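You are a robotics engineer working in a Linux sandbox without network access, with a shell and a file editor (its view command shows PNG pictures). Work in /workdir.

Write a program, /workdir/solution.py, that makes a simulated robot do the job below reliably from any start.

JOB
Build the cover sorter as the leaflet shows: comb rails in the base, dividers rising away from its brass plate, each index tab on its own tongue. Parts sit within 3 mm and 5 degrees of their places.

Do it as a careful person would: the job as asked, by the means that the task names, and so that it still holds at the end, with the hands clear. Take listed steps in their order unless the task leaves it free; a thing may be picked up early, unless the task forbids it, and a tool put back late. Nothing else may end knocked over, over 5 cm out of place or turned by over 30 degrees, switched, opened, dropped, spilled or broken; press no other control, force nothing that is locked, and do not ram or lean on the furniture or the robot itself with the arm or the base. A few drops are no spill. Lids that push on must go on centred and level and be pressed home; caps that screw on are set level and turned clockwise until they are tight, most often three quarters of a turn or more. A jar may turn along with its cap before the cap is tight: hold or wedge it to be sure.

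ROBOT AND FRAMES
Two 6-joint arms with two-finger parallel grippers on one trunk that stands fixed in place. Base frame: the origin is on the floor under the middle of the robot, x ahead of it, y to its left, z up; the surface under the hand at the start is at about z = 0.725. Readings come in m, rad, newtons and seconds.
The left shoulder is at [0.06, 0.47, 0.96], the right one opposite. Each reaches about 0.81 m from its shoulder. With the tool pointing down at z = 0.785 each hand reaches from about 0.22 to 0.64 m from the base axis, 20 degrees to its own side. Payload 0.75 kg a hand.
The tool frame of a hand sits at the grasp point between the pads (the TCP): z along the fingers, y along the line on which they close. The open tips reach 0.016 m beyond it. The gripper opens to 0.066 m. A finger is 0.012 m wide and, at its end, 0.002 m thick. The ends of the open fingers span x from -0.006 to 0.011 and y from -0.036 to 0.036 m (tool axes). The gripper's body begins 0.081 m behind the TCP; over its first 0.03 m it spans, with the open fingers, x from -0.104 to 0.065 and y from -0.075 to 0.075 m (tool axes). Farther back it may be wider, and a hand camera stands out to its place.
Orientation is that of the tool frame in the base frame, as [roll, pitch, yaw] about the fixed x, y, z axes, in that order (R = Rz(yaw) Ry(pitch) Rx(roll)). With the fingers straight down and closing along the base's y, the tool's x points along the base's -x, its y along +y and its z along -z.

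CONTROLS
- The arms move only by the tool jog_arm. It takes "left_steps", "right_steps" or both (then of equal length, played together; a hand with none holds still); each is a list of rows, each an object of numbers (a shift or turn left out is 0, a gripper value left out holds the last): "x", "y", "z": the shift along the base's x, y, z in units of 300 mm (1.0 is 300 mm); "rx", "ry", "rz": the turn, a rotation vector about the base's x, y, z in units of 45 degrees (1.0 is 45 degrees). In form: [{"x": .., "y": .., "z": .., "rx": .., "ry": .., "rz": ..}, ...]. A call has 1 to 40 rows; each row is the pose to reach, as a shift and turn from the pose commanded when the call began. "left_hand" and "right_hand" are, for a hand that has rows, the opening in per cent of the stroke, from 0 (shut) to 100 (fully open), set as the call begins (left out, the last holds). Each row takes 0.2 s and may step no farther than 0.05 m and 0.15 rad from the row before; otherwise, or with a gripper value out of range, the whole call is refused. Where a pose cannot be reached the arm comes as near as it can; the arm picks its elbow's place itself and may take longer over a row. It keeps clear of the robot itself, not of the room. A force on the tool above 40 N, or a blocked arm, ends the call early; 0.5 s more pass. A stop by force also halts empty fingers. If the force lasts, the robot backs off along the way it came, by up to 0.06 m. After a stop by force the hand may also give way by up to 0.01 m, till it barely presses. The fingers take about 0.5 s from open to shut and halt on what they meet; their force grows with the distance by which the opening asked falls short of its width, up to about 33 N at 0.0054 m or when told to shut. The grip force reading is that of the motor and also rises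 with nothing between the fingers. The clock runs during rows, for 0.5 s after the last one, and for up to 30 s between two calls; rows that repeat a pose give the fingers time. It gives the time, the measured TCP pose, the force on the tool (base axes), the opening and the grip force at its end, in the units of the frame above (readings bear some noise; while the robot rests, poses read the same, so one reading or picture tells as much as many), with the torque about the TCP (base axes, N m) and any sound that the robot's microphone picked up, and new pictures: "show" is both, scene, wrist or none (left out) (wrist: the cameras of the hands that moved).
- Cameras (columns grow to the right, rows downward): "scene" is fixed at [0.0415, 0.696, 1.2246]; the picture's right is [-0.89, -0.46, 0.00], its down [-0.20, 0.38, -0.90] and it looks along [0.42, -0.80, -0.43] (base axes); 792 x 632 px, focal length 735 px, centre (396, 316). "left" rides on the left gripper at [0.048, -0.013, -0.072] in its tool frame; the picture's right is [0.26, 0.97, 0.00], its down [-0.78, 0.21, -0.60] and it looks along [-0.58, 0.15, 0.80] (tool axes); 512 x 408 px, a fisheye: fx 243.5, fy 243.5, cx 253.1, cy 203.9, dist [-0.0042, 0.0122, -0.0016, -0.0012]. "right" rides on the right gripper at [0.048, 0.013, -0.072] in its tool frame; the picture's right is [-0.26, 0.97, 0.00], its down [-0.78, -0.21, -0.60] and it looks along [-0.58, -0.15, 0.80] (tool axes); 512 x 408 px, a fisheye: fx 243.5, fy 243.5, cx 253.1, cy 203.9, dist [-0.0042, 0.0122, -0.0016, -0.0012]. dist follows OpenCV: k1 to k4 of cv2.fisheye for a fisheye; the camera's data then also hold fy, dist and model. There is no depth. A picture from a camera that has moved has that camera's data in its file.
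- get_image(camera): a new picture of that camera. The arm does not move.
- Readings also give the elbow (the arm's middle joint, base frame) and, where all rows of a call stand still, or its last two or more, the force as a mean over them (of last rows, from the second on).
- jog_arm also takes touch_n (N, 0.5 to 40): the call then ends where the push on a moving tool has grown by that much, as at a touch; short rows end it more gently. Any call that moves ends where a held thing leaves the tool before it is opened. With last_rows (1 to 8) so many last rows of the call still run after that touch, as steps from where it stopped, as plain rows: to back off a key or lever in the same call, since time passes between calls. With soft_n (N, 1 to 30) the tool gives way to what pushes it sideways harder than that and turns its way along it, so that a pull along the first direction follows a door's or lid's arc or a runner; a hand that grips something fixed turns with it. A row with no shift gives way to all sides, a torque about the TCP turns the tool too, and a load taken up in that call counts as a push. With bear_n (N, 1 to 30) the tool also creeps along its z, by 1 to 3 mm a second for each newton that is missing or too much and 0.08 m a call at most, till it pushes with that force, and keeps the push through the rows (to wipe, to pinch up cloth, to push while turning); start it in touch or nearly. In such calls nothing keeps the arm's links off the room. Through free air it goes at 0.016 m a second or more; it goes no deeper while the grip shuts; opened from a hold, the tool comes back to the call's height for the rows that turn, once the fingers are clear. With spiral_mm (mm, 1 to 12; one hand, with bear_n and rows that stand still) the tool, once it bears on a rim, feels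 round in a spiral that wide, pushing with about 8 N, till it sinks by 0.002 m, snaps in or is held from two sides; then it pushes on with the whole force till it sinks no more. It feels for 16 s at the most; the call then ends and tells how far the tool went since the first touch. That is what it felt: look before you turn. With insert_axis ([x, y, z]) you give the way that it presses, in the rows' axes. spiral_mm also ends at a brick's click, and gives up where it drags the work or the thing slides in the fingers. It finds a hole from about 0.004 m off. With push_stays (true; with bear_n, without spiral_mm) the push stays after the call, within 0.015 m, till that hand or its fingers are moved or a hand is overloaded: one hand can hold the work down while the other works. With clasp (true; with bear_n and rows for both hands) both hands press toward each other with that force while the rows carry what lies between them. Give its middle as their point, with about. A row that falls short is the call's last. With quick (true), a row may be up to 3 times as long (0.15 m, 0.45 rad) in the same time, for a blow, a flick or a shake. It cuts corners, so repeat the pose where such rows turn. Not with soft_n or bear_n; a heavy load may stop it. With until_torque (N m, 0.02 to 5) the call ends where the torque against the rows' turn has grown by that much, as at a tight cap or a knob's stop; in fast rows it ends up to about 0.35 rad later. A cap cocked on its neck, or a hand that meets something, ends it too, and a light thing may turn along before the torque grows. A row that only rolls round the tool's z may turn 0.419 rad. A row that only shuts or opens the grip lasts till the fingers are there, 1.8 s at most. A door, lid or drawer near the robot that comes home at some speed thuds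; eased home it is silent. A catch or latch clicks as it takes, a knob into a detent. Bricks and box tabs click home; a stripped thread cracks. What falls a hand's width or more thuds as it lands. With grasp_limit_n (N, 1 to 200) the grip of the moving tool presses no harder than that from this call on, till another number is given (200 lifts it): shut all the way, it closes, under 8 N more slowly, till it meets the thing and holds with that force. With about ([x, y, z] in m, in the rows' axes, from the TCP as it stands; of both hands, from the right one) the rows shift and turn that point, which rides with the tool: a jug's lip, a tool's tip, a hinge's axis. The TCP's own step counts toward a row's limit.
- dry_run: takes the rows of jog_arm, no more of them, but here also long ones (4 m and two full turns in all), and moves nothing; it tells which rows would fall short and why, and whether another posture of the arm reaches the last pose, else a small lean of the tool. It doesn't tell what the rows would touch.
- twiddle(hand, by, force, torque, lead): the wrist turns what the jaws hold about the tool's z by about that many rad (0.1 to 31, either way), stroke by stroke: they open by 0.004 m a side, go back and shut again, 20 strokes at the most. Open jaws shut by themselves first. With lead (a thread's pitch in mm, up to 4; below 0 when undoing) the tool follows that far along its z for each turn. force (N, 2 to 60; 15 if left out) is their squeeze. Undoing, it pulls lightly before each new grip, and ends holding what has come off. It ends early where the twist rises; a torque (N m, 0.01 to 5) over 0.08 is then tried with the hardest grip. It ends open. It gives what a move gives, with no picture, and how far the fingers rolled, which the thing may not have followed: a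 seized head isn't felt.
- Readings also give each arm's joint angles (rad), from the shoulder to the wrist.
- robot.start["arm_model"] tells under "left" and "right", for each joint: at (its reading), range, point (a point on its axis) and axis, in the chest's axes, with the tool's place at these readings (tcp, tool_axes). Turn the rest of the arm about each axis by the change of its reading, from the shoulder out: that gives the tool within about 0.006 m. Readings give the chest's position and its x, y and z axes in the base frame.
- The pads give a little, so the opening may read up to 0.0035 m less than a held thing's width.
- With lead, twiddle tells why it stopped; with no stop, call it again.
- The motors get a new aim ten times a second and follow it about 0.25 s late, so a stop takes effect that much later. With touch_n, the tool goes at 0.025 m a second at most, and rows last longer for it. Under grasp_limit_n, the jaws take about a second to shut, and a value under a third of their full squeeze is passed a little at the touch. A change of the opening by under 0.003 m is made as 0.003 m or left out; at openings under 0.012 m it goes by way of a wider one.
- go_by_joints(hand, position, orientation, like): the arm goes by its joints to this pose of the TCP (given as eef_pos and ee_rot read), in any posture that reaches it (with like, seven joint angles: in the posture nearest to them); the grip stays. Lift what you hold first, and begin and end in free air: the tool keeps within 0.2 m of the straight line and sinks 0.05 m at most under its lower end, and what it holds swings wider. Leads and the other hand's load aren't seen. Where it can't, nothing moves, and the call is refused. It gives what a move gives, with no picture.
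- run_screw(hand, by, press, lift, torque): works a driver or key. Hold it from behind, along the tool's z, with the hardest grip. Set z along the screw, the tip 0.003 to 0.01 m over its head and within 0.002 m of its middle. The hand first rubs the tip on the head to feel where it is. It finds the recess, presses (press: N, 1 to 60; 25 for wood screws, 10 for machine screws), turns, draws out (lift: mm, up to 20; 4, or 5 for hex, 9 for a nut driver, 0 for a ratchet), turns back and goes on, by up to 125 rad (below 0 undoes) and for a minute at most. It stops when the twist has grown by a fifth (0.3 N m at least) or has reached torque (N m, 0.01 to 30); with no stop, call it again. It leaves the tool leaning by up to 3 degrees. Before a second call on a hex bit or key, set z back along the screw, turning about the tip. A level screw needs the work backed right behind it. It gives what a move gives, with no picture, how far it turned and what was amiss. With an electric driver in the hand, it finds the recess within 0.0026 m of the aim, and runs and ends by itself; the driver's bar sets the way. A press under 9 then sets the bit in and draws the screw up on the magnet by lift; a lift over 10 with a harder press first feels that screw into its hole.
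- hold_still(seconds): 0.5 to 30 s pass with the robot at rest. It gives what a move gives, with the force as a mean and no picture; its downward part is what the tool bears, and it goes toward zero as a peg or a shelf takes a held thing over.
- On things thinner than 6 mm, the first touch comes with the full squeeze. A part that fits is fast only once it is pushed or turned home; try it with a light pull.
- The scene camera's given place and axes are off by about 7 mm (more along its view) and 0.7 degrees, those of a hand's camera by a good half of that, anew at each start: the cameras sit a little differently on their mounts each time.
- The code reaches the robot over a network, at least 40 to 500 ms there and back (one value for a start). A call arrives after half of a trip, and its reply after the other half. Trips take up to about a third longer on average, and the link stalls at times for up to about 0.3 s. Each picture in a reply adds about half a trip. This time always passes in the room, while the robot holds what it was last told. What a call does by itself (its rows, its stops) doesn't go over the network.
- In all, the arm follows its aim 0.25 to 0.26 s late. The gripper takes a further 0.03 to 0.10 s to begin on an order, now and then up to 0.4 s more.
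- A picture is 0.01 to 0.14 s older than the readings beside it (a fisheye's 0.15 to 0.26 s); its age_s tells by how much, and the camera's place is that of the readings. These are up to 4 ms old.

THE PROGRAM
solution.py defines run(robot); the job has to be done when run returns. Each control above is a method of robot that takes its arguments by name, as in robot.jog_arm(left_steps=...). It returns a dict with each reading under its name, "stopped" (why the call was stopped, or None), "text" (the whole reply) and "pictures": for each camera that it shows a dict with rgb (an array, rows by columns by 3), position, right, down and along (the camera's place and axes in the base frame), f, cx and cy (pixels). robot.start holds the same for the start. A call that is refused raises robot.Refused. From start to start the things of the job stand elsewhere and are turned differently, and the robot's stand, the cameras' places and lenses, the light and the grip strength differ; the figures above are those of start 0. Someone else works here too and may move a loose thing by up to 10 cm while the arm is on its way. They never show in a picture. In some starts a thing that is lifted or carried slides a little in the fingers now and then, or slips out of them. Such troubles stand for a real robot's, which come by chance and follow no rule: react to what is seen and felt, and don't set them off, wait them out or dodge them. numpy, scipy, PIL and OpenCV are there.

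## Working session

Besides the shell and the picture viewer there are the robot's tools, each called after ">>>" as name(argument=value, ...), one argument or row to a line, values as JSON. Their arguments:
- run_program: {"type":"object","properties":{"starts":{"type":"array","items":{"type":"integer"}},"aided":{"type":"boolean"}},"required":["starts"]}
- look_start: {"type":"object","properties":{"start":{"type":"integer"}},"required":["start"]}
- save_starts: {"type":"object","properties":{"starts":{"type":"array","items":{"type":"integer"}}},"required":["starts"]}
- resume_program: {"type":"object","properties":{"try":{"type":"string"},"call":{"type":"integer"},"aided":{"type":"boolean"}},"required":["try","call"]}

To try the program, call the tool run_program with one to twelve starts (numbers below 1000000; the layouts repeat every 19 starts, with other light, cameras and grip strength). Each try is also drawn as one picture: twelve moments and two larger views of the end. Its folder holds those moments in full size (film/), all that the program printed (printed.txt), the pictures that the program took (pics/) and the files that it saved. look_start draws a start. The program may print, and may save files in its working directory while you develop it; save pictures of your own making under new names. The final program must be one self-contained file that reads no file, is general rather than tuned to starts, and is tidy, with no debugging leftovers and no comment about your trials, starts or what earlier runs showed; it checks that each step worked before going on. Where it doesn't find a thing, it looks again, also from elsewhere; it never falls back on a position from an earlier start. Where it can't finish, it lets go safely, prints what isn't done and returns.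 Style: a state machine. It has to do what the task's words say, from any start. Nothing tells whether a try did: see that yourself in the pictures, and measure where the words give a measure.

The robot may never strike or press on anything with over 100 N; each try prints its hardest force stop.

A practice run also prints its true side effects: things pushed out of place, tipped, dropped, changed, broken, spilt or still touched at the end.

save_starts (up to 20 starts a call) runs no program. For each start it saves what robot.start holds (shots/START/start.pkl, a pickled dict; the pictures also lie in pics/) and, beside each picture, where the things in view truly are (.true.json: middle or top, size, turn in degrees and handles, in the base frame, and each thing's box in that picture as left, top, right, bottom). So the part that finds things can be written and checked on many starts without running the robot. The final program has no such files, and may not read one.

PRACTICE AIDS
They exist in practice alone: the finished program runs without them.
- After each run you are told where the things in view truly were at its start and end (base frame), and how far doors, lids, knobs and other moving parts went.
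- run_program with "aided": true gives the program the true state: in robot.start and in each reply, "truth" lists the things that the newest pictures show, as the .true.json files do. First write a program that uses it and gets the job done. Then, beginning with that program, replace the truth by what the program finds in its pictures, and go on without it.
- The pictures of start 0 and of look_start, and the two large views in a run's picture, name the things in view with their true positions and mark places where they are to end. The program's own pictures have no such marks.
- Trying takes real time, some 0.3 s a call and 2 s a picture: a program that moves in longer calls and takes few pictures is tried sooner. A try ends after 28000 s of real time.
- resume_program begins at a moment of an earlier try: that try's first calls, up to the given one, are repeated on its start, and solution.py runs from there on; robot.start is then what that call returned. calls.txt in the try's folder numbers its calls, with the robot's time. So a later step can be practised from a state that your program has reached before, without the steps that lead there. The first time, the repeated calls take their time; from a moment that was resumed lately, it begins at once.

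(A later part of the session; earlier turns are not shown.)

```bash
cd /workdir && cat src/g_planning.py src/h_kit.py
```

```text
# --------------------------------------------------------------------------------------
# Planning: grips, places, and ways through free air
# --------------------------------------------------------------------------------------
PAD = np.array((0.0035, 0, 0.006))
TAKING_GAP, LEAVING_GAP = 0.014, 0.008
STAND_OFF, HOVER = 0.05, 0.022
LIP_DEPTH = 0.0055
AMPLE = 0.02
EASY, REGRIP = 3.0, 1.5
TRUNK_FRONT = 0.13
EITHER_WAY = (np.eye(4), upright(0, 0, 0, np.pi))


class Grips:
    """Tool poses in a part's frame, each with the width between the pads and a cost.

    A skewed grip is taken with the tool turned about the upright; the part swivels as the jaws shut.
    """

    def __init__(self, rows):
        self.tools, self.widths, self.costs, skews = (np.array(column) for column in zip(*rows))
        self.takes = np.array([upright(0, 0, 0, skew) for skew in skews]) @ self.tools
        self.openings = self.widths + TAKING_GAP + 0.014 * (skews != 0)
        self.costs += (skews != 0) + (skews / 0.35) ** 2


def pads_at(point, heading, lean):
    return tool_pose(point, heading, np.radians(lean)) @ pose(-PAD)


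def plate_grips(top, thickness):
    return Grips([(pads_at((x, 0, top - 0.009), heading, lean), thickness, (x / 0.05) ** 2 + ((lean - 20) / 40) ** 2, 0.0)
                  for x, heading, lean in product((np.arange(6) - 2.5) * SLOT_PITCH, (0, np.pi), range(-45, 46, 5))])


def tab_grips():
    """By its faces or by its ends."""
    point = (0, 0, TAB_SIZE[2] - 0.009)
    by_faces = [(pads_at(point, heading, lean), TAB_SIZE[1], (lean / 35) ** 2, skew)
                for heading, lean, skew in product((0, np.pi), range(-55, 56, 5), (0, -0.25, 0.25, -0.5, 0.5))
                if not skew or abs(lean) >= 30]
    by_ends = [(pads_at(point, heading, lean), TAB_SIZE[0], 0.3 + (lean / 35) ** 2, 0.0)
               for heading, lean in product((-np.pi / 2, np.pi / 2), range(-55, 56, 5))]
    return Grips(by_faces + by_ends)


def lip_grips():
    """The base is pinched by the lip between a groove and its side."""
    inner, outer, rows = GROOVE_X + GROOVE_WIDTH / 2, BASE_SIZE[0] / 2, []
    for x, y, heading, lean in product((-1, 1), np.linspace(-0.08, 0.08, 9), (-np.pi / 2, np.pi / 2), range(-40, 41, 10)):
        tool = pads_at((x * (inner + outer) / 2, y, 0), heading, lean)
        tool[2, 3] += BASE_SIZE[2] - LIP_DEPTH - transform(tool, FINGER_PIECES[0][:4])[:, 2].min()
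        rows.append((tool, outer - inner, (lean / 25) ** 2 + (y / 0.08) ** 2, 0.0))
    grips = Grips(rows)
    grips.openings = grips.widths + 0.0045
    return grips


class Place:
    """Where a part may rest. It first engages 'depth' above that, and is lined up by two supports if given."""

    def __init__(self, parent, local, depth=0.0, supports=(), either_way=True):
        self.parent, self.local, self.depth, self.supports = parent, local, depth, supports
        self.turns = EITHER_WAY if either_way else EITHER_WAY[:1]

    def targets(self, rest):
        return [(self, turn, rest) for turn in self.turns]

    def nominal(self):
        return self.local if self.parent is None else self.parent.pose() @ self.local

    def pose(self):
        if not self.supports:
            return self.nominal()
        left, right = (transform(body.pose(), point) for body, point in self.supports)
        return upright(*(left + right)[:2] / 2, self.nominal()[2, 3], np.arctan2(*(right - left)[1::-1]))


class Move:
    """One hand takes a part with a grip and brings it to a place, maybe half turned."""

    def __init__(self, cost, hand, grip, place, turn):
        self.cost, self.hand, self.grip, self.place, self.turn = cost, hand, grip, place, turn

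    def goal(self):
        return self.place.pose() @ self.turn


def shortfall(margin, ample):
    """A cost that grows as a margin shrinks, and is infinite without one."""
    return np.where(margin < 0, np.inf, np.clip(1 - margin / ample, 0, 1) ** 2)


class Planner:
    def __init__(self, world):
        self.world = world
        self.tabletop = None

    def obstacles(self, without=()):
        return [(body.shape, body.pose()) for body in self.world.solids() if body not in without]

    def clearance(self, tools, points, obstacles):
        """For each tool pose, the least room to spare round points that ride on the tool."""
        placed, room = transform_by_each(tools, points[:, :3]), points[:, 3]
        floor = TABLE_Z if self.tabletop is None else grid_lookup(self.tabletop.heights, placed)
        spare = np.minimum(placed[..., 2] - floor, placed[..., 0] - TRUNK_FRONT + room) - room
        within = AMPLE + room.max()
        low, high = placed.min(axis=(0, 1)) - within, placed.max(axis=(0, 1)) + within
        for shape, place in obstacles:
            reach = np.linalg.norm(np.abs(shape.bounds).max(axis=0))
            if (place[:3, 3] > low - reach).all() and (place[:3, 3] < high + reach).all():
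                spare = np.minimum(spare, shape.distance(transform(inverse(place), placed), within) - room)
        return np.minimum(spare.min(axis=1), AMPLE)

    def tool_costs(self, hand, tools, openings, rise, obstacles):
        """What each tool pose costs, with the open hand's way in and out and the lift."""
        stages = np.array([tools, tools @ pose(-EZ * STAND_OFF / 2), tools @ pose(-EZ * STAND_OFF), pose(EZ * rise) @ tools])
        joints = hand.joints_for(stages)
        costs = shortfall(hand.arm.leeway(joints).min(axis=0), 0.25)
        costs[np.ptp(joints, axis=0).max(axis=1) > 0.9] = np.inf
        for opening in np.unique(openings):
            chosen = np.isfinite(costs) & (openings == opening)
            if chosen.any():
                spare = self.clearance(stages[:, chosen].reshape(-1, 4, 4), hand_points(opening), obstacles)
                costs[chosen] += 2 * shortfall(spare.reshape(len(stages), -1).min(axis=0) + 0.001, 0.008)
        return costs

    def taking_costs(self, part, place, rise, obstacles):
        grips = part.grips
        return {hand: grips.costs + self.tool_costs(hand, place @ grips.takes, grips.openings, rise, obstacles)
                for hand in self.world.hands.values()}

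    def best_move(self, part, taking, targets, obstacles):
        """The cheapest move to one of the targets, each a place, a turn and what is left to pay from there."""
        best = Move(np.inf, None, None, None, None)
        for (place, turn, rest), (hand, costs) in product(targets, taking.items()):
            if rest + costs.min() < best.cost:
                total = rest + costs
                open_to = total < best.cost
                total[open_to] += self.tool_costs(hand, place.pose() @ turn @ part.grips.tools[open_to],
                                                  part.grips.widths[open_to] + LEAVING_GAP, place.depth + HOVER, obstacles)
                if total.min() < best.cost:
                    best = Move(total.min(), hand, total.argmin(), place, turn)
        return best

    def move_from(self, part, place, depth, targets, obstacles):
        return self.best_move(part, self.taking_costs(part, place, depth + HOVER, obstacles), targets, obstacles)

    def next_move(self, part, places, free_seats, spots):
        """The move that takes a part to one of the places, or to a seat or spot where it can be gripped anew."""
        obstacles = self.obstacles([part.body])
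        taking = self.taking_costs(part, part.body.pose(), part.place.depth + HOVER, obstacles)
        targets = [target for place in places for target in place.targets(0.0)]
        best = self.best_move(part, taking, targets, obstacles)
        if best.cost > EASY:
            targets += [(seat, turn, REGRIP + self.move_from(part, seat.pose() @ turn, seat.depth, targets, obstacles).cost)
                        for seat in free_seats for turn in EITHER_WAY]
            best = self.best_move(part, taking, targets, obstacles)
        for spot in spots:
            if best.cost < EASY + REGRIP:
                break
            move = self.best_move(part, taking, spot.targets(REGRIP), obstacles)
            if move.cost < best.cost:
                move.cost += self.move_from(part, spot.pose(), 0.0, targets, obstacles).cost
                best = min(best, move, key=lambda option: option.cost)
        return best

    def spots(self, obstacles, count=5):
        """Places on the bare table, in easy reach of the left hand and well apart from everything."""
        points = grid_at(0.015)[::5, ::5].reshape(-1, 3)
        room = grid_lookup(self.tabletop.room, points) + 0.015
        for shape, place in obstacles:
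            tall = max(0.0, place[2, 3] + shape.bounds[1, 2] - TABLE_Z - 0.06)
            flat = transform(inverse(place), points) * (1, 1, 0) + EZ * shape.bounds[1, 2] / 2
            room = np.minimum(room, shape.distance(flat, 0.2) - tall)
        merit = np.minimum(room, 0.07) - 0.15 * np.linalg.norm(points[:, :2] - (0.42, 0.33), axis=1)
        merit[room < 0.035] = -np.inf
        spots = []
        while np.isfinite(merit.max()) and len(spots) < 4 * count:
            point = points[merit.argmax()]
            spots += [Place(None, upright(*point[:2], TABLE_Z, yaw)) for yaw in np.arange(4) * np.pi / 4]
            merit[np.linalg.norm(points - point, axis=1) < 0.06] = -np.inf
        return spots

    def viewpoint(self, hands, point, direction, distance=0.22):
        """A hand and a pose from which its camera sees a point, as nearly as may be from a direction."""
        count, random, obstacles = 1500, self.world.random, self.obstacles()
        away = direction / np.linalg.norm(direction) + 0.45 * random.standard_normal((count, 3))
        away[:, 2] = np.abs(away[:, 2])
        away /= np.linalg.norm(away, axis=1, keepdims=True)
        apart = distance * random.uniform(0.85, 1.5, count)
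        across = np.cross(away, random.standard_normal((count, 3)))
        across /= np.linalg.norm(across, axis=1, keepdims=True)
        tools = np.tile(np.eye(4), (count, 1, 1))
        tools[:, :3, :3] = np.stack([np.cross(across, -away), across, -away], axis=2) @ axis_rotation(1, 0.17)
        wish = np.arccos(np.clip(away @ direction / np.linalg.norm(direction), -1, 1)) + 0.5 * apart / distance
        best = (np.inf, None, None)
        for hand in hands:
            tools[:, :3, 3] = point + apart[:, None] * away - tools[:, :3, :3] @ hand.camera.local[:3, 3]
            joints = hand.joints_for(tools)
            costs = wish + 0.3 * shortfall(hand.arm.leeway(joints), 0.25) + 0.03 * np.abs(joints - hand.arm.joints).max(axis=1)
            chosen = np.argsort(costs)[:150]
            costs = costs[chosen] + shortfall(self.clearance(tools[chosen], hand_points(FULL_OPENING), obstacles) - 0.015, 0.005)
            for shape, place in obstacles:
                into = inverse(place)
                costs += 2 * shape.hides(transform(into, point), transform(into, point + apart[chosen, None] * away[chosen]))
            if costs.min() < best[0]:
                best = (costs.min(), hand, tools[chosen[costs.argmin()]].copy())
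        return best[1:]

    def route(self, hand, goal, points, obstacles):
        """Joint vectors that lead to a goal, raised on the way as far as it takes, and the room along them."""
        def raised(joints, rise):
            tool = pose(EZ * rise) @ hand.arm.forward(joints)
            wrist = hand.arm.wrist(tool)
            allowed = np.sqrt(max(0.58 ** 2 - wrist[2] ** 2, 0.04))
            tool[:2, 3] -= wrist[:2] * max(0, 1 - allowed / np.linalg.norm(wrist[:2]))
            solved = hand.arm.solve(tool)
            fit = hand.arm.leeway(solved) > -0.04 and np.abs(solved - joints)[3:].max() < 1.2
            return solved if fit else np.r_[solved[:3], joints[3:]]

        start, best = hand.arm.joints, (-np.inf, None)
        ends = self.clearance(hand.poses_at(np.array([start, goal])), points, obstacles)
        for rises in sorted(product((0, 0.05, 0.1, 0.16, 0.23), repeat=2), key=sum):
            corners = [start] + [raised(joints, rise) for joints, rise in zip((start, goal), rises) if rise] + [goal]
            samples = np.concatenate([np.linspace(a, b, 2 + int(np.abs((b - a) / JOINT_STEPS).max() * 2))
                                      for a, b in zip(corners, corners[1:])])
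            tools = hand.poses_at(samples)
            to_ends = np.linalg.norm(tools[:, None, :3, 3] - tools[[0, -1], :3, 3], axis=2)
            wanted = np.minimum(AMPLE, (ends + 0.25 * to_ends).min(axis=1))
            lack = np.minimum(self.clearance(tools, points, obstacles) - wanted, room_to_stand(hand.arm.forward(samples))).min()
            best = max(best, (lack - 0.01 * sum(rises), corners[1:]), key=lambda option: option[0])
            if lack > -0.002:
                break
        return best[1], best[0]


# --------------------------------------------------------------------------------------
# The kit in the world: its parts, where they are, and where they belong
# --------------------------------------------------------------------------------------
SHIFT_ALLOWED, TURN_ALLOWED = 0.003, np.radians(5)
IN_RACK = (0.001, 0.001, 0.0003, 0.008, 0.001, 0.004)


class Part:
    """A part enters its place with two feet, 'span' apart; 'play' is how loosely it then sits."""

    def __init__(self, body, grips, home, span, play, colour=None):
        self.body, self.grips, self.home, self.span, self.play, self.colour = body, grips, home, span, play, colour
        self.place = None


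class Kit:
    def __init__(self, world):
        self.world = world
        self.base = self._body("base", base_shape())
        self.rail_rack = self._body("rail rack", block_shape(RAIL_RACK_SIZE))
        self.divider_rack = self._body("divider rack", block_shape(DIVIDER_RACK_SIZE))
        self.board = Part(self.base, lip_grips(), None, 0.0, None)
        self.rails = [self._rail(side) for side in (-1, 1)]
        self.dividers = [self._divider(rank) for rank in range(7)]
        self.tabs = [self._tab(rank) for rank in range(1, 7)]
        for k, rail in enumerate(self.rails):
            self._pack(rail, self.rail_rack, (k - 0.5) * RAIL_RACK_PITCH)
        for k, rank in enumerate(RACK_ORDER):
            self._pack(self.dividers[rank], self.divider_rack, (k - 3) * DIVIDER_RACK_PITCH)

    def _pack(self, part, rack, across):
        self.rest(part, Place(rack, pose((0, across, RACK_FLOOR)), rack.shape.bounds[1, 2] - RACK_FLOOR), IN_RACK)

    def _body(self, name, shape):
        return self.world.add(name, shape, np.eye(4), None, np.full(6, 0.001))

    def _rail(self, side):
        home = Place(self.base, upright(side * GROOVE_X, 0, BASE_SIZE[2] - GROOVE_DEPTH, np.pi / 2), GROOVE_DEPTH)
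        return Part(self._body("comb rail", rail_shape()), plate_grips(RAIL_SIZE[2], RAIL_SIZE[1]), home,
                    RAIL_SIZE[0], (0.0004, 0.0004, 0.0002, 0.015, 0.001, 0.003))

    def _divider(self, rank):
        along = (rank - 3) * SLOT_PITCH
        slots = [(rail.body, (along, 0, RAIL_SIZE[2] - SLOT_DEPTH)) for rail in self.rails]
        home = Place(self.base, pose((0, along, BASE_SIZE[2])), 2 * SLOT_DEPTH, slots, either_way=TONGUE_X[rank] is None)
        return Part(self._body(f"divider {rank + 1}", divider_shape(rank)), plate_grips(DIVIDER_HEIGHTS[rank], DIVIDER_THICKNESS),
                    home, 2 * GROOVE_X, (0.0008, 0.0008, 0.0003, 0.015, 0.001, 0.004))

    def _tab(self, rank):
        home = Place(self.dividers[rank].body, pose((TONGUE_X[rank], 0, DIVIDER_HEIGHTS[rank])), TONGUE_HEIGHT)
        return Part(self._body(f"{TAB_COLOURS[rank]} tab", block_shape(TAB_SIZE)), tab_grips(), home,
                    0.0, (0.0004, 0.0004, 0.0003, 0.02, 0.01, 0.03), TAB_COLOURS[rank])

    def in_order(self):
        """The leaflet's order: rails, dividers from the back, the three back tabs, the three front tabs.

        The rail farther from the left arm goes first, so that the other groove is free to hand it over in.
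        """
        rails = sorted(self.rails, key=lambda rail: rail.home.pose()[1, 3])
        return rails + self.dividers[::-1] + self.tabs[3:] + self.tabs[:3]

    def rest(self, part, place, spreads, turn=EITHER_WAY[0]):
        """A part stands in a place; only a divider that waits there may be told from its half turn."""
        part.place, part.body.present = place, True
        self.world.put(part.body, place.local @ turn if part in self.dividers[1:] else place.local, place.parent, spreads)

    def sits(self, part):
        """Whether a part, as last seen, is at home."""
        if part.place is not part.home:
            return False
        middle = pose(part.body.shape.bounds.mean(axis=0))
        offs = [inverse(part.home.local @ turn @ middle) @ part.body.local @ middle for turn in part.home.turns]
        return any(np.linalg.norm(off[:3, 3]) < SHIFT_ALLOWED and turn_between(off, np.eye(4)) < TURN_ALLOWED for off in offs)

    def template(self, board):
        """What a rack or the base looks like from above, with the plates that are in it."""
        for plates, colour in ((self.dividers, "plywood"), (self.rails, "cherry")):
            inside = [(part.body.shape, part.body.local) for part in plates if part.body.parent is board]
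            if inside:
                return piece_template([(board.shape, np.eye(4))] + inside, colour)
        return piece_template([(board.shape, np.eye(4))], "walnut")

    def free_seats(self, part):
        """The empty seats of a part's fellows, in which it can be handed from one arm to the other."""
        fellows = next(group for group in (self.rails, self.dividers, self.tabs) if part in group)
        taken = [fellow.place for fellow in fellows] + [part.home]
        return [fellow.home for fellow in fellows if fellow.home not in taken]

    def built(self, base):
        """The shapes of the base with its rails and dividers, were it to stand at this pose."""
        return [(self.base.shape, base)] + [(part.body.shape, base @ part.home.local) for part in self.rails + self.dividers]


def choose_site(kit, planner):
    """The pose, within a straight slide, at which the arms can best reach all the base's seats."""
    here, outline = kit.base.pose(), kit.base.shape.points[kit.base.shape.strides >= 0.008]
    outline = outline[(outline[:, 2] > BASE_SIZE[2] - 0.001) & (np.abs(outline[:, :2]).max(axis=1) > 0.104)]
    sites = np.array([upright(here[0, 3] - ahead, here[1, 3] + aside, TABLE_Z, yaw_of(here) + turn)
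                      for ahead in np.arange(0, 0.25, 0.015) for aside in np.arange(-6, 7) * 0.012
                      for turn in np.arange(-2, 3) * 0.1])
    front = transform_by_each(sites, outline)[..., 0].min(axis=1)
    sites = sites[front > min(planner.tabletop.edge, transform(here, outline)[:, 0].min() - 0.001)]
    obstacles = planner.obstacles([kit.base] + [tab.body for tab in kit.tabs])
    points = np.c_[outline, np.zeros(len(outline))]
    room_here = planner.clearance(here[None], points, obstacles)[0]
    for share in (0.25, 0.5, 0.75, 1.0):
        room = planner.clearance(here + share * (sites - here), points, obstacles)
        sites, room = sites[room > min(0.008, room_here - 0.001)], room[room > min(0.008, room_here - 0.001)]

    def reach(hand, part, places):
        tools = places[:, None] @ part.grips.tools
        return shortfall(hand.arm.leeway(hand.arm.solve(tools), tools) - 0.04, 0.25)

    def easiest(hand, part, local, extra=0.0):
        return (part.grips.costs + extra + reach(hand, part, sites @ local)).min(axis=1)

    left, right = planner.world.hands["left"], planner.world.hands["right"]
    costs = shortfall(room, AMPLE)
    for part in kit.dividers:
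        from_rack = reach(right, part, part.body.pose()[None])
        costs += 0.5 * np.min([np.minimum(12, easiest(right, part, part.home.local @ turn, from_rack)) for turn in part.home.turns], axis=0)
    tab_homes = [kit.dividers[rank].home.local @ kit.tabs[rank - 1].home.local for rank in (1, 6)]
    for part, homes in ((kit.rails[0], [rail.home.local for rail in kit.rails]), (kit.tabs[0], tab_homes)):
        by_left, by_right = ([easiest(hand, part, home) for home in homes] for hand in (left, right))
        handed_over = REGRIP + np.min(by_left, axis=0) + np.sum(by_right, axis=0)
        costs += np.minimum(50, np.min(by_left, axis=0) + np.minimum(np.max(by_left, axis=0), handed_over))
    slide = np.linalg.norm(sites[:, :2, 3] - here[:2, 3], axis=1) + 0.2 * np.linalg.norm(sites[:, :2, 0] - here[:2, 0], axis=1)
    return sites[np.argmin(costs + 3 * slide + 0.6 * (slide > 0.001))]


def tab_in_the_way(kit, planner, tab, site):
    """Whether a tab stands where the base will slide, or would be hard to take beside the built sorter."""
    here, place = kit.base.pose(), tab.body.pose()
    corners = transform(place, tab.body.shape.points)
    if any(kit.base.shape.distance(transform(inverse(step), corners), 0.02).min() < 0.015
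           for step in between(here, site, 0.01, 0.05)):
        return True
    now = planner.obstacles([tab.body])
    later = planner.obstacles([tab.body, kit.base]) + kit.built(site)
    before, after = (min(costs.min() for costs in planner.taking_costs(tab, place, HOVER, obstacles).values())
                     for obstacles in (now, later))
    return after > before + 0.5


def move_aside(kit, planner, tab, site):
    """The move that takes a tab to a spot clear of the base's way and of the built sorter."""
    now = planner.obstacles([tab.body])
    way = [(kit.base.shape, step) for step in between(kit.base.pose(), site, 0.03, 0.1)]
    on_base = [Place(kit.base, upright(0, 0, BASE_SIZE[2], yaw)) for yaw in np.arange(4) * np.pi / 4]
    return planner.next_move(tab, planner.spots(now + way + kit.built(site), 2), on_base, [])
```

```bash
cd /workdir && cat src/i_station.py src/k_seating.py
```

```text
# --------------------------------------------------------------------------------------
# The robot: its hands move, look, take and let go, and the world keeps up with them
# --------------------------------------------------------------------------------------
PARKED = {"left": tool_pose((0.29, 0.38, 1.03), np.pi), "right": tool_pose((0.33, -0.39, 1.05), np.pi)}
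FINGER_SPREAD = (0.0002, 0.0002, 0.0002, 0.001, 0.001, 0.001)
SLIP_SPREAD = (0.0005, 0, 0.0005, 0, 0.005, 0)
IN_HAND = (0.003, 0.0002, 0.004, 0.002, 0.04, 0.002)
IN_SEAT = (0.002, 0.001, 0.002, 0.02, 0.015, 0.005)
LEANING = (0.0005, 0.0003, 0.0005, 0.02, 0.002, 0.002)
NUDGED = on_table(0.002, 0.015)
SEEING_RANGE = 0.5


class Trouble(Exception):
    """A step did not work out; maybe a body was lost from sight."""

    def __init__(self, text, lost=None):
        super().__init__(text)
        self.lost = lost


class Shot:
    """A camera's picture; a hand's comes with the readings at which it was taken."""

    def __init__(self, camera, data):
        self.camera, self.hand, self.picture = camera, camera.parent, Picture(data)
        self.joints = self.hand and self.hand.arm.joints

    def placed(self):
        """The picture, with its camera where it is now thought to have been."""
        self.picture.eye = self.hand.poses_at(self.joints) @ self.camera.local if self.hand else self.camera.local
        return self.picture


class Station:
    def __init__(self, robot):
        self.robot = robot
        self.world = World({name: Arm(name, robot.start) for name in PARKED})
        self.planner = Planner(self.world)
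        self.hands = list(self.world.hands.values())
        self.reply = robot.start
        for hand in self.hands:
            mount = inverse(hand.arm.forward(hand.joints)) @ Picture(robot.start["pictures"][hand.name]).given_pose
            hand.camera = self.world.add("camera", None, mount, hand, MOUNT_SPREAD)
            hand.fingers = self.world.add("fingers", None, np.eye(4), hand, FINGER_SPREAD)
            hand.drive = Drive(robot, hand.arm, self.listen)
        self.scene = self.world.add("camera", None, Picture(robot.start["pictures"]["scene"]).given_pose, None, TRIPOD_SPREAD)

    def listen(self, reply):
        self.reply = reply
        for hand in self.hands:
            hand.arm.read(reply)
        self.world.take_readings()

    def held_by(self, hand):
        return [body for body in self.world.solids() if body.parent is hand]

    def follow(self, hand, path, **options):
        if not hand.drive.in_step:
            hand.drive.get_in_step()
        reply = hand.drive.follow(path, **options)
        if self.held_by(hand) and hand.arm.opening < 0.002:
            raise Trouble(f"the {self.held_by(hand)[0].name} has slipped out of the fingers")
        if not hand.drive.in_step:
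            raise Trouble(f"the {hand.name} arm was stopped ({reply['stopped'] or 'out of reach'})")

    def guide(self, hand, tool, step=0.008, **options):
        """Move the tool along a straight line."""
        self.follow(hand, hand.joints_for(np.array(between(hand.pose(), tool, step, 0.05))), **options)

    def travel(self, hand, tool, **options):
        """Move the tool, and what it holds, over everything that is in the way."""
        held = self.held_by(hand)
        points = [hand_points(max(hand.arm.opening, options.get("opening", 0)))]
        for body in held:
            outline = transform(body.local, body.shape.points[body.shape.strides >= 0.004])
            points.append(np.c_[outline, np.full(len(outline), 0.002)])
        corners, room = self.planner.route(hand, hand.joints_for(tool), np.concatenate(points), self.planner.obstacles(held))
        if room < -AMPLE:
            raise Trouble(f"the {hand.name} hand has no free way")
        path = [hand.arm.joints]
        for corner in corners:
            start = path[-1]
            shares = np.linspace(0, 1, 3 + int(1.3 * np.abs((corner - start) / JOINT_STEPS).max()))[1:]
            path += [start + (corner - start) * share * share * (3 - 2 * share) for share in shares]
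        self.follow(hand, path[1:], **options)

    def park(self, hand):
        if np.linalg.norm(hand.pose()[:3, 3] - PARKED[hand.name][:3, 3]) > 0.04:
            self.travel(hand, PARKED[hand.name])

    def make_way_for(self, hand):
        for other in self.hands:
            if other is not hand:
                self.park(other)

    def _take(self, name, camera):
        data = (self.reply.get("pictures") or {}).get(name)
        return Shot(camera, data or self.robot.get_image(camera=name)["pictures"][name])

    def shoot(self, hand, show="wrist"):
        """Take a picture at rest; the empty fingers in it tell how the camera sits."""
        if not hand.drive.in_step:
            hand.drive.get_in_step()
        hand.drive.send([hand.drive.aim()], hold=0, show=show)
        shot = self._take(hand.name, hand.camera)
        if not self.held_by(hand):
            hand.fingers.shape = finger_shape(hand.arm.opening)
            self.world.observe([(shot.picture, hand.camera)], [hand.fingers])
        shot.picture.blot([transform(inverse(hand.camera.local), piece) for piece in finger_pieces(hand.arm.opening)], 4)
        return shot

    def shoot_scene(self):
        shot = self._take("scene", self.scene)
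        shot.picture.blot([transform(inverse(self.scene.local), piece) for hand in self.hands for piece in hand.pieces()], 4)
        self.world.loosen(self.scene, np.full(6, 1e-4))
        return shot

    @contextmanager
    def back_at(self, shot):
        """For a while, the world's arm stands as it did for a shot."""
        arm = (shot.hand or self.hands[0]).arm
        now, arm.joints = arm.joints, shot.joints if shot.hand else arm.joints
        self.world.take_readings()
        yield
        arm.joints = now
        self.world.take_readings()

    def study(self, shots, bodies, doubts=None, least=0.5):
        """Learn where some bodies are from a shot, new or old, and maybe the scene camera's of that moment."""
        with self.back_at(shots[0]):
            return self.world.observe([(shot.picture, shot.camera) for shot in shots], bodies, doubts, least)

    def nearby(self, shot):
        eye = shot.placed().eye[:3, 3]
        return [body for body in self.world.solids() if np.linalg.norm(body.pose()[:3, 3] - eye) < SEEING_RANGE]

    def look(self, hand, needed=None, doubts=None):
        """Learn from new pictures. What is needed or in doubt is also sought a little way off; the first has to be seen."""
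        shot, needed = self.shoot(hand, "both"), needed or {}
        for body in self.held_by(hand):
            self.world.loosen(body, SLIP_SPREAD)
        report = self.study([shot, self.shoot_scene()], self.nearby(shot), {**(doubts or {}), **needed})
        for body in needed:
            if report[body][0] < (0.3 if body.parent is hand else 0.5):
                raise Trouble(f"the {body.name} is not where it should be", body)
        return shot


# --------------------------------------------------------------------------------------
# Seating: a held part is lined up by eye, lowered, and lifted and tried again where it catches
# --------------------------------------------------------------------------------------
HOME = 0.002


class Seating:
    """The lead foot is the one on the camera's side; offsets and heights are that foot's, from its goal."""

    def __init__(self, station, part, move):
        self.station, self.world, self.part, self.move, self.hand = station, station.world, part, move, move.hand
        self.side = np.sign(inverse(part.body.local)[0, 0]) or 1.0
        self.foot = pose(EX * self.side * part.span / 2)

    def offset(self):
        """The lead foot's offset along and across the part, its height, and the other foot's."""
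        seen = inverse(self.move.goal()) @ self.part.body.pose()
        lead, trail = transform(seen, np.outer((1, -1), self.foot[:3, 3]))
        return np.r_[(lead - self.foot[:3, 3]) * (self.side, 1, 1), trail[2]]

    def wanted(self, along, across, height, trailing=None):
        tilt = 0 if trailing is None else self.side * (trailing - height) / self.part.span
        return self.move.goal() @ self.foot @ pose((along * self.side, across, height), rotation(EY * tilt)) @ inverse(self.foot)

    def bring(self, place, step=0.004, **options):
        self.station.guide(self.hand, place @ inverse(self.part.body.local), step, **options)

    def look(self):
        """The part may have slid in the fingers, and what it goes into may have been nudged."""
        needed, doubts, place = {self.part.body: IN_HAND}, {}, self.move.place
        if place.parent is not None:
            needed[place.parent.root()] = NUDGED
            self.world.loosen(place.parent.root(), on_table(0.0002, 0.0007))
            for body in [place.parent] * (place.parent.parent is not None) + [body for body, _ in place.supports]:
                self.world.loosen(body, (0.0001, 0.0001, 0, 0.004, 0, 0))
                doubts[body] = LEANING
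        self.station.look(self.hand, needed, doubts)

    def line_up(self, along, across, height, trailing=None, within=0.0005, rounds=5):
        """Correct by the readings until the lead foot is where it is wanted."""
        for _ in range(rounds):
            place = self.wanted(along, across, height, trailing)
            off = inverse(place @ self.foot) @ self.part.body.pose() @ self.foot
            if np.abs(off[:2, 3]).max() < within and abs(off[2, 3]) < 0.002 and abs(yaw_of(off)) * self.part.span < 3 * within:
                return
            self.bring(place)

    def lower(self, along, across, height, trailing=None, stride=0.004):
        """Go down in strides for as long as the part follows."""
        level = self.offset()[2]
        rise = 0 if trailing is None else trailing - height
        while level > height + 1e-4:
            level = max(height, level - stride)
            self.bring(self.wanted(along, across, level, level + rise if rise else None), 0.002, steady=True)
            if self.offset()[2] > level + 0.0035:
                return False
        return True

    @staticmethod
    def dither(attempt):
        """Offsets along and across that try the aim first, and then wind outward round it."""
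        return 0.0009 * np.sqrt(max(attempt - 1, 0)) * np.array((1.3 * np.sin(2.4 * attempt), np.cos(2.4 * attempt)))

    def seat_rail(self):
        """One corner goes into the groove first, and is pushed to the groove's end; then the rail is levelled."""
        gate, rise = GROOVE_DEPTH, 0.009
        self.line_up(-0.003, 0, gate + 0.008, gate + 0.008 + rise, 0.001)
        for attempt in range(12):
            across = self.dither(attempt)[1]
            self.look()
            self.line_up(-0.003, across, gate + 0.002, gate + 0.002 + rise)
            self.lower(-0.003, across, 0.002, 0.002 + rise)
            self.look()
            if self.offset()[2] < gate - 0.003:
                for along in (0.0005, 0.002):
                    self.bring(self.wanted(along, 0, 0.001, 0.001 + rise), 0.001, steady=True)
                for trailing in (0.006, 0.002, -0.002, -0.002):
                    self.bring(self.wanted(0.001, 0, min(trailing, -0.001), trailing), 0.002, steady=True)
                self.look()
                if self.offset()[2:].max() < HOME:
                    return
            self.bring(self.wanted(-0.002, 0, gate + 0.005, gate + 0.005 + rise))
        raise Trouble("the rail does not go into its groove")

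    def seat_plainly(self, gates):
        """Level through each gate in turn; what sticks beyond the last one is eased up and lowered again."""
        self.line_up(0, 0, gates[0] + 0.008, None, 0.001)
        attempts = dict.fromkeys(gates + (0.0,), 0)
        while max(attempts.values()) < 14:
            self.look()
            height = self.offset()[2:].max()
            gate = max(gate for gate in attempts if not gate or height > gate - 0.003)
            if height < HOME or not gate and attempts[gate] > 2:
                return
            along, across = self.dither(attempts[gate])
            attempts[gate] += 1
            if gate:
                self.line_up(along, across, 0.003 + (np.clip(height, gate, gate + 0.008) if attempts[gate] > 1 else gate))
            else:
                self.line_up(0, 0, height + 0.002, rounds=2)
            if not gate or self.lower(along, across, gate - 0.007):
                self.lower(0, 0, max([other + 0.004 for other in gates if other < gate], default=-0.002))
            if self.offset()[2:].max() > HOME:
                self.hand.drive.relax()
        raise Trouble(f"the {self.part.body.name} does not go in")

    def set_down(self):
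        self.look()
        self.line_up(0, 0, 0.005, None, 0.002)
        self.lower(0, 0, -0.003, None, 0.003)
```

```bash
cd /workdir && cat src/l_builder.py; cat dev/trace.py dev/logwrap.py; cat dev/t22.py dev/t23.py dev/sv.py
```

```text
# --------------------------------------------------------------------------------------
# The job, as a state machine
# --------------------------------------------------------------------------------------
TROUBLES_PER_PART = 8


class State(Enum):
    SURVEY = auto()
    CHOOSE = auto()
    APPROACH = auto()
    GRASP = auto()
    DRAW = auto()
    LIFT = auto()
    CARRY = auto()
    SEAT = auto()
    RELEASE = auto()
    INSPECT = auto()
    RECOVER = auto()
    GIVE_UP = auto()
    FINISH = auto()
    DONE = auto()


class Builder:
    """Each state is a method that returns the next state; one that meets trouble leads to RECOVER."""

    def __init__(self, robot):
        self.station = Station(robot)
        self.world, self.planner = self.station.world, self.station.planner
        self.kit = Kit(self.world)
        self.scout = Scout(self.station, self.kit)
        self.part = self.move = self.source = self.site = self.trouble = None
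        self.troubles = Counter()
        self.front_known = False
        self.draws_left = 4

    def run(self):
        state = State.SURVEY
        while state is not State.DONE:
            try:
                state = getattr(self, state.name.lower())()
            except (Trouble, self.station.robot.Refused) as trouble:
                print(f"{state.name.lower()}: {trouble}")
                self.trouble = trouble
                self.troubles[self.part] += 1
                if state in (State.GIVE_UP, State.FINISH):
                    state = State.FINISH if state is State.GIVE_UP else State.DONE
                else:
                    state = State.RECOVER if self.troubles[self.part] < TROUBLES_PER_PART else State.GIVE_UP
        for part in self.kit.in_order():
            if not self.kit.sits(part):
                print(f"not done: the {part.body.name} is not in its place")

    def holding(self):
        return self.move is not None and self.part.body.parent is self.move.hand is not None

    def survey(self):
        """Find the kit, or check that it is still where it was; with a part in the hand, only the base."""
        kit, scout, station = self.kit, self.scout, self.station
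        scout.survey()
        if not scout.find_base():
            raise Trouble("the base is not found")
        if self.holding():
            return State.CARRY
        for rack in (kit.rail_rack, kit.divider_rack):
            scout.find_rack(rack)
            scout.review([rack])
        if self.part in kit.in_order() and self.part.place is None:
            any(scout.find_in(self.part, place) for place in (self.source, self.move.place) if place.parent is not None)
        sought = [tab for tab in kit.tabs if tab.place is None or tab.place.parent is None]
        for _ in range(2):
            sought = [tab for tab in sought if not scout.find_tab(tab)]
            scout.review(self.world.solids())
        missing = [part.body.name for part in kit.in_order() if part.body not in self.world.solids()]
        if missing:
            raise Trouble("not found: " + ", ".join(missing))
        self.planner.tabletop = Tabletop([shot.placed() for shot in scout.shots], self.world.solids())
        station.study([station.shoot_scene()], [], {station.scene: None}, least=0.4)
        self.front_known = self.front_known or scout.find_front()
        if not self.front_known:
            raise Trouble("the brass plate is not found")
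        return State.CHOOSE

    def choose(self):
        kit, planner = self.kit, self.planner
        if self.draws_left:
            self.site = choose_site(kit, planner)
            for tab in kit.tabs:
                if tab_in_the_way(kit, planner, tab, self.site):
                    self.part, self.move = tab, move_aside(kit, planner, tab, self.site)
                    if self.move.hand is not None:
                        return State.APPROACH
            if not np.allclose(self.site, kit.base.pose(), atol=0.004):
                self.draws_left -= 1
                targets = Place(None, self.site, -HOVER, either_way=False).targets(0)
                self.part = kit.board
                self.move = planner.move_from(kit.board, kit.base.pose(), -HOVER, targets, planner.obstacles([kit.base]))
                if self.move.hand is not None:
                    return State.APPROACH
            self.draws_left = 0
        self.part = next((part for part in kit.in_order() if not kit.sits(part)), None)
        if self.part is None:
            return State.INSPECT
        spots = planner.spots(planner.obstacles([self.part.body])) if self.part.colour else []
        self.move = planner.next_move(self.part, [self.part.home], kit.free_seats(self.part), spots)
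        if self.move.hand is None:
            raise Trouble(f"no hand can move the {self.part.body.name}")
        return State.APPROACH

    def approach(self):
        station, hand, body, grips = self.station, self.move.hand, self.part.body, self.part.grips
        take, needed = grips.takes[self.move.grip], {body: IN_SEAT, body.root(): on_table(0.004, 0.03)}
        self.source = self.part.place
        station.make_way_for(hand)
        station.travel(hand, body.pose() @ take @ pose(-EZ * STAND_OFF), opening=grips.openings[self.move.grip])
        station.look(hand, needed)
        near = pose(-EZ * (0.01 if self.part is self.kit.board else 0.025))
        station.guide(hand, body.pose() @ take @ near)
        station.look(hand, needed)
        for _ in range(3):
            if abs((inverse(hand.pose()) @ body.pose() @ take)[1, 3]) > 0.0008:
                station.guide(hand, body.pose() @ take @ near)
        station.guide(hand, body.pose() @ take, 0.005)
        for _ in range(2):
            if np.linalg.norm((inverse(hand.pose()) @ body.pose() @ take)[:3, 3]) > 0.002:
                station.guide(hand, body.pose() @ take, steady=True)
        return State.GRASP

    def grasp(self):
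        hand, body, grips = self.move.hand, self.part.body, self.part.grips
        hand.drive.relax(opening=0.0, hold=3)
        if not -0.0036 < hand.arm.opening - grips.widths[self.move.grip] < 0.002:
            raise Trouble(f"the {body.name} is not between the fingers")
        if self.part is self.kit.board:
            return State.DRAW
        self.world.attach(body, hand)
        self.world.loosen(body, (0.0007, 0.003, 0.0003, 0.03, 0.005, 0.3 if self.part.colour else 0.02))
        for _ in range(2):
            self.world.impose(hand, body, grips.tools[self.move.grip], (1, 0.0003, 1, 0.005, 1, 0.005))
        return State.LIFT

    def draw(self):
        station, hand, base = self.station, self.move.hand, self.kit.base
        grip = inverse(base.pose()) @ hand.pose()
        for number, place in enumerate(between(base.pose(), self.site, 0.008, 0.03) + [self.site] * 2):
            station.guide(hand, place @ grip, 0.003, steady=True)
            if number % 3 == 2:
                self.track_base(grip)
        hand.drive.relax()
        self.track_base(grip)
        hand.drive.relax(opening=self.part.grips.openings[self.move.grip], hold=3)
        station.guide(hand, hand.pose() @ pose(-EZ * STAND_OFF))
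        self.world.loosen(base, NUDGED)
        station.look(hand, {base: NUDGED})
        return State.CHOOSE

    def track_base(self, grip):
        hand, base = self.move.hand, self.kit.base
        yaw = yaw_of(base.pose())
        middle = hand.pose()[:3, 3] - rotation(EZ * yaw) @ grip[:3, 3]
        self.world.put(base, upright(*middle[:2], TABLE_Z, yaw), None, (0.004, 0.006, 0.001, 0.01, 0.01, 0.05))
        self.station.look(hand, {base: NUDGED})

    def lift(self):
        hand = self.move.hand
        self.station.guide(hand, pose(EZ * (self.part.place.depth + HOVER)) @ hand.pose(), 0.005)
        self.part.place = None
        self.station.look(hand, {self.part.body: IN_HAND})
        return State.CARRY

    def carry(self):
        above = pose(EZ * (self.move.place.depth + HOVER)) @ self.move.goal()
        self.station.travel(self.move.hand, above @ inverse(self.part.body.local))
        Seating(self.station, self.part, self.move).look()
        return State.SEAT

    def seat(self):
        seating, depth = Seating(self.station, self.part, self.move), self.move.place.depth
        if not depth:
            seating.set_down()
        elif self.part in self.kit.rails:
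            seating.seat_rail()
        else:
            seating.seat_plainly((depth,) if self.part.colour else (depth, depth / 2))
        return State.RELEASE

    def release(self):
        hand, part, place = self.move.hand, self.part, self.move.place
        hand.drive.relax()
        seated = part.body.pose()
        hand.drive.relax(opening=part.grips.widths[self.move.grip] + LEAVING_GAP, hold=3)
        if place.parent is None:
            self.kit.rest(part, Place(None, upright(*seated[:2, 3], TABLE_Z, yaw_of(seated))), on_table(0.002, 0.1))
        else:
            self.kit.rest(part, place, part.play, self.move.turn)
        self.station.guide(hand, hand.pose() @ pose(-EZ * STAND_OFF), 0.006)
        self.station.look(hand, {part.body: IN_SEAT if place.parent else on_table(0.003, 0.1)})
        if place is part.home and not self.kit.sits(part):
            raise Trouble(f"the {part.body.name} does not sit right")
        return State.CHOOSE

    def inspect(self):
        """Look at the sorter from both sides."""
        station, base = self.station, self.kit.base
        for hand in station.hands:
            _, tool = self.planner.viewpoint([hand], transform(base.pose(), EZ * 0.16), np.array((-0.3, hand.arm.side, 1.5)), 0.18)
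            if tool is not None:
                station.make_way_for(hand)
                station.travel(hand, tool)
                station.look(hand, {base: NUDGED})
        return State.FINISH if all(self.kit.sits(part) for part in self.kit.in_order()) else State.CHOOSE

    def recover(self):
        """Get the hand clear, with its part if it still has it, and look round."""
        hand, lost = self.move and self.move.hand, getattr(self.trouble, "lost", None)
        if self.holding() and hand.arm.opening < 0.002:
            self.world.attach(self.part.body, None)
            self.part.place, self.part.body.present = None, False
        if hand is not None and hand.pose()[2, 3] < TABLE_Z + 0.25:
            if self.holding():
                hand.drive.back_off(EZ * (max(self.source.depth, self.move.place.depth) + HOVER))
            else:
                hand.drive.back_off(np.zeros(3), opening=hand.arm.opening + LEAVING_GAP, hold=3)
                hand.drive.back_off(-STAND_OFF * hand.pose()[:3, 2])
        if lost is not None and lost.root().parent is None:
            lost.root().present = False
        return State.SURVEY

    def give_up(self):
        """A part that is still in the hand is set down where it came from."""
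        if self.holding():
            self.move = Move(0.0, self.move.hand, self.move.grip, self.source, EITHER_WAY[0])
            self.move.turn = min(EITHER_WAY, key=lambda turn: -self.move.hand.arm.leeway(self.move.hand.joints_for(
                self.source.pose() @ turn @ inverse(self.part.body.local))))
            self.carry()
            self.seat()
            self.release()
        return State.FINISH

    def finish(self):
        for hand in self.station.hands:
            self.station.park(hand)
        return State.DONE


def run(robot):
    Builder(robot).run()


# ---- dev tracing ----
TR=[]; STOP_AFTER=globals().get('STOP_AFTER'); EV=[]
def _note(st,*a): TR.append('%d %.0f '%(len(getattr(st.robot,'log',[]))-1,st.reply.get('clock',0))+' '.join(str(x) for x in a))
def _mm(v): return '['+' '.join('%.1f'%(1000*x) for x in v)+']'
def _truth_err(st,body,ref):
    """estimate minus truth of a body's centre relative to a reference body, in the body's axes"""
    T=st.reply.get('truth')
    if not T or ref is None: return ''
    def pick(b):
        c=transform(b.pose(),b.shape.bounds.mean(axis=0)); key='base' if b.name=='base' else b.name.split()[0] if 'tab' in b.name else 'divider' if 'divider' in b.name else 'rail'
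        C=[t for t in T if key in t['name'] and abs(t['size'][2]-np.ptp(b.shape.bounds[:,2]))<0.004+0.2*(key not in('divider',))]
        if not C: return None
        t=min(C,key=lambda t:np.linalg.norm(t['centre']-c)); return c-t['centre']
    a,b=pick(body),pick(ref)
    return '' if a is None or b is None else 'ERR'+_mm((a-b)@body.pose()[:3,:3])
def _wrap_state(name):
    f=getattr(Builder,name)
    def g(s):
        global _B; _B=s
        try: r=f(s)
        except Exception as e:
            _note(s.station,name.upper(),'TROUBLE',repr(e)); EV.append(TR[-1]); raise
        ex=''
        if name=='choose' and s.part is not None and s.move is not None and s.move.hand is not None:
            m=s.move; ex='%s %s grip %d cost %.1f home %s goal %s %.0f'%(s.part.body.name,m.hand.name,m.grip,m.cost,m.place is s.part.home,_mm(m.goal()[:3,3]),np.degrees(yaw_of(m.goal())))
        if name in('approach','grasp','lift','carry'):
            o=s.part.grips.tools[s.move.grip]; d=inverse(o)@inverse(s.part.body.pose())@s.move.hand.pose(); ex='tool off %s %s w %.1f'%(_mm(d[:3,3]),_mm(rotation_vector(d)),1000*s.move.hand.arm.opening)
        if name in('draw','survey'): ex='base %s %.1f'%(_mm(s.kit.base.pose()[:3,3]),np.degrees(yaw_of(s.kit.base.pose())))
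        if name=='release' and s.move.place.parent is not None:
            d=inverse(s.part.place.local)@s.part.body.local; ex='rest %s %s %s'%(_mm(d[:3,3]),_mm(rotation_vector(d)),_truth_err(s.station,s.part.body,s.kit.base))
        _note(s.station,name.upper(),'->',r.name,ex)
        if name=='choose' and STOP_AFTER and STOP_AFTER(s): return State.DONE
        return r
    setattr(Builder,name,g)
for _s in State:
    if hasattr(Builder,_s.name.lower()): _wrap_state(_s.name.lower())
_bring=Seating.bring
def _b(s,place,*a,**k):
    _bring(s,place,*a,**k); g=inverse(s.move.goal()); w=transform(g@place,s.foot[:3,3])-s.foot[:3,3]; d=inverse(place)@s.part.body.pose()
    _note(s.station,'   steady' if k.get('steady') else '   bring ',_mm(w*(s.side,1,1)),'got',_mm(s.offset()),'rot',_mm(rotation_vector(d)))
Seating.bring=_b
_slook=Seating.look
def _l(s,*a,**k):
    r=_slook(s,*a,**k); _note(s.station,'   look -> ',_mm(s.offset()),'yaw %.1f'%(1000*yaw_of(inverse(s.move.goal())@s.part.body.pose())),'sd',_mm(s.world.spread(s.part.body,s.move.place.parent)),_truth_err(s.station,s.part.body,_B.kit.base)); return r
Seating.look=_l
def _short(b): return b.name.replace('divider ','d').replace(' tab','').replace('comb ','').replace(' rack','R')
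_lf=World._likeliest_fit; _FITS=[]
def _lf2(s,views,piece,frame,spreads):
    r=_lf(s,views,piece,frame,spreads)
    if r[1] and frame.name!='fingers': _FITS.append('%s%s:'%(_short(frame),'!' if r[2].any() else '')+'+'.join('%s%d/%d'%('s'*(x.camera.parent is None),100*x.agreement.mean(),len(x.pixels)) for x in r[1]))
    return r
World._likeliest_fit=_lf2
_study=Station.study
def _st(s,shots,bodies,doubts=None,least=0.5):
    _FITS.clear(); r=_study(s,shots,bodies,doubts,least)
    if least==0.5 or shots[0].hand is None: _note(s,'      fit',' '.join(_FITS))
    return r
Station.study=_st
_tb_=Builder.track_base
def _t(s,*a):
    _tb_(s,*a); _note(s.station,'   base',_mm(s.kit.base.pose()[:3,3]),'%.1f'%np.degrees(yaw_of(s.kit.base.pose())),'hand',_mm(s.move.hand.pose()[:3,3]),'w %.1f'%(1000*s.move.hand.arm.opening))
Builder.track_base=_t
_run0=run
def run(robot):
    try: _run0(robot)
    finally: open('trace.txt','w').write('\n'.join(TR)+'\n')


import pickle as _pickle, time as _time, traceback as _tb, resource as _res
class _Logged:
    def __init__(s, robot):
        s._r = robot; s.start = robot.start; s.Refused = robot.Refused; s.log = []; s._f = open('log.pkl', 'wb'); s._put(('start', {}, robot.start))
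    def _put(s, e):
        s.log.append(None); r = dict(e[2])
        if r.get('pictures'): r['pictures'] = {c: dict(p, rgb=cv2.imencode('.png', np.ascontiguousarray(p['rgb']), [cv2.IMWRITE_PNG_COMPRESSION, 1])[1]) for c, p in r['pictures'].items()}
        _pickle.dump((e[0], e[1], r), s._f); s._f.flush()
    def __getattr__(s, name):
        f = getattr(s._r, name)
        def call(**k):
            try: r = f(**k)
            except s.Refused as e:
                s._put((name, k, {'refused': str(e)})); raise
            s._put((name, k, r)); return r
        return call
_real_run = run
def run(robot):
    w = _Logged(robot); t0 = _time.time()
    try: _real_run(w)
    except Exception: open('error.txt','w').write(_tb.format_exc()); print(_tb.format_exc()[-160:])
    finally: print('wall %.0f cpu %.0f MB %d' % (_time.time() - t0, _time.process_time(), _res.getrusage(0).ru_maxrss // 1024))
exec(open('/workdir/dev/sv.py').read())
import resource
runs=[r for r in PACKS if any(a in r for a in sys.argv[3:])] if len(sys.argv)>3 else PACKS
for run in runs[int(sys.argv[1])::int(sys.argv[2])]:
    st,kit,sc=unpack(run); t0=time.time(); seed=seed_of(run); F={}; cur=[]
    os_=sc._settle
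    def settle(body,trials):
        vals=[]
        def wrap_(t):
            def g(): v=t(); vals.append(v); return v
            return g
        r=os_(body,[wrap_(t) for t in trials]); F[body.name]=vals; return r
    sc._settle=settle
    sc.find_base()
    true=tpose([t for t in true_things(seed) if 'base' in t['name']][0]); side=-1 if abs(wrap(yaw_of(true)-yaw_of(kit.base.pose())))<1 else 1
    y=np.round([sc._brass(sc.shots,side),sc._brass(sc.shots,-side)],2).tolist()
    [(sc.find_rack(r),sc.review([r])) for r in(kit.rail_rack,kit.divider_rack)]
    for t in kit.tabs: sc.find_tab(t)
    for shot in sc.shots: st.study([shot],st.nearby(shot))
    E=errs(seed,kit); bad={k:(v and np.round(v,0).tolist()) for k,v in E.items() if v is None or v[0]>7 or v[1]>(8 if k in TINTS else 3)}
    print(run[:3],seed,'%.0fs'%(time.time()-t0),' '.join('%s%d@%d'%(k[:2],100*max(v,default=0),np.argmax(np.array(v+[0])>max(v+[0])-.04)) for k,v in F.items()),'brass',y,bad or '',flush=True)
print(resource.getrusage(0).ru_maxrss//1024)
exec(open('/workdir/dev/sv.py').read())
_m=Overview.match
def m(s,t,y,c):
    r=_m(s,t,y,c); print('match',list(t.probes)[0],[(round(float(a),2),*np.round(1000*p[:2,3]).astype(int).tolist(),round(np.degrees(yaw_of(p)))) for a,p in r[:6]]); return r
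Overview.match=m
_t=Scout._fit
def t(s,*a):
    r=_t(s,*a); print(round(r,2),end=' '); return r
Scout._fit=t
st,kit,sc=unpack(sys.argv[1]); sc.find_base(); print()
if 'r' in sys.argv[2]: sc.find_rack(kit.rail_rack); print()
if 't' in sys.argv[2]:
    for t in kit.tabs: sc.find_tab(t); print()
    mont([overlay(st.world,sh.placed(),type('C',(),{'pose':lambda s,sh=sh:sh.picture.eye})(),z=1,mask=False) for sh in sc.shots[:6]],'/tmp/a.png',3,1.3)
# survey packs: the calls of a first survey; helpers to rebuild a station from one
exec(open('/workdir/dev/dv.py').read())
import os,re
def pack(run):
    L=load(run); out=[L[0]]; n=0
    for e in L[1:]:
        if 'refused' in e[2] or 'left_eef_pos' not in e[2]: continue
        P=[c for c in (e[2].get('pictures') or {}) if c!='scene']
        if P:
            n+=1
            if run.startswith('008') and n not in (2,3,5,6,8,9,10,11,13): continue
            if not run.startswith('008') and (n>8 or e[1].get('show')=='both'): break
        out.append(e)
    def plain(r):
        r=dict(r)
        if r.get('pictures'): r['pictures']={c:dict(p,rgb=cv2.imencode('.png',np.ascontiguousarray(p['rgb']))[1]) for c,p in r['pictures'].items()}
        return r
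    pickle.dump([(e[0],e[1],plain(e[2])) for e in out],open(f'/workdir/packs/{run}.pkl','wb'))
class Fake:
    def __init__(s,start): s.start=start
def unpack(run):
    L=pickle.load(open(f'/workdir/packs/{run}.pkl','rb'))
    for e in L:
        if e[2].get('pictures'): e[2]['pictures']={c:_Pic(p) for c,p in e[2]['pictures'].items()}
    st=Station(Fake(L[0][2])); kit=Kit(st.world); sc=Scout(st,kit)
    for name,k,r in L[1:]:
        st.listen(r)
        for h in (r.get('pictures') or {}):
            if h=='scene': continue
            hand=st.world.hands[h]; hand.drive.in_step=True; send=hand.drive.send; hand.drive.send=lambda *a,**k:None
            sc.shots.append(st.shoot(hand)); hand.drive.send=send
    return st,kit,sc
def seed_of(run): return int(re.search(r'start(\d+)',run).group(1))
def all_things(seed):
    T={}
    for k in range(5):
        for c in ['scene','left','right']:
            for t in json.load(open(f'/workdir/shots/{seed%19+19*k}/pics/000_{c}.true.json'))['things']: T[(t['name'],tuple(np.round(np.array(t['centre'])*100+.25)))]=t
    return list(T.values())
def errs(seed,kit):
    T=all_things(seed); out={}
    def e(P,Q,per): return (1000*np.linalg.norm(P[:2,3]-Q[:2,3]),abs(np.degrees(wrap(yaw_of(P)-yaw_of(Q),per))))
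    out['base']=e(kit.base.pose(),tpose([t for t in T if 'base' in t['name']][0]),np.pi) if kit.base.present else None
    T1=true_things(seed)
    for rack,key,per in((kit.rail_rack,'rail',np.pi),(kit.divider_rack,'divider',2*np.pi)):
        R=[tpose(t) for t in T1 if key in t['name']]; c=np.mean([d[:3,3] for d in R],0)
        out[key]=e(rack.pose(),upright(c[0],c[1],TABLE_Z,yaw_of(R[0])),per) if rack.present else None
    for tab in kit.tabs:
        t=[t for t in T if t['name'].startswith(tab.colour)]
        out[tab.colour]=e(tab.body.pose(),tpose(t[0]),np.pi) if tab.body.present else None
    return out
PACKS=sorted(os.path.basename(p)[:-4] for p in glob.glob('/workdir/packs/*.pkl'))
if __name__=='__main__' and sys.argv[1:2]==['pack']:
    for run in sys.argv[2:]:
        run=run.split('/')[-1]
        try: pack(run)
        except Exception as e: print(run,repr(e))
```

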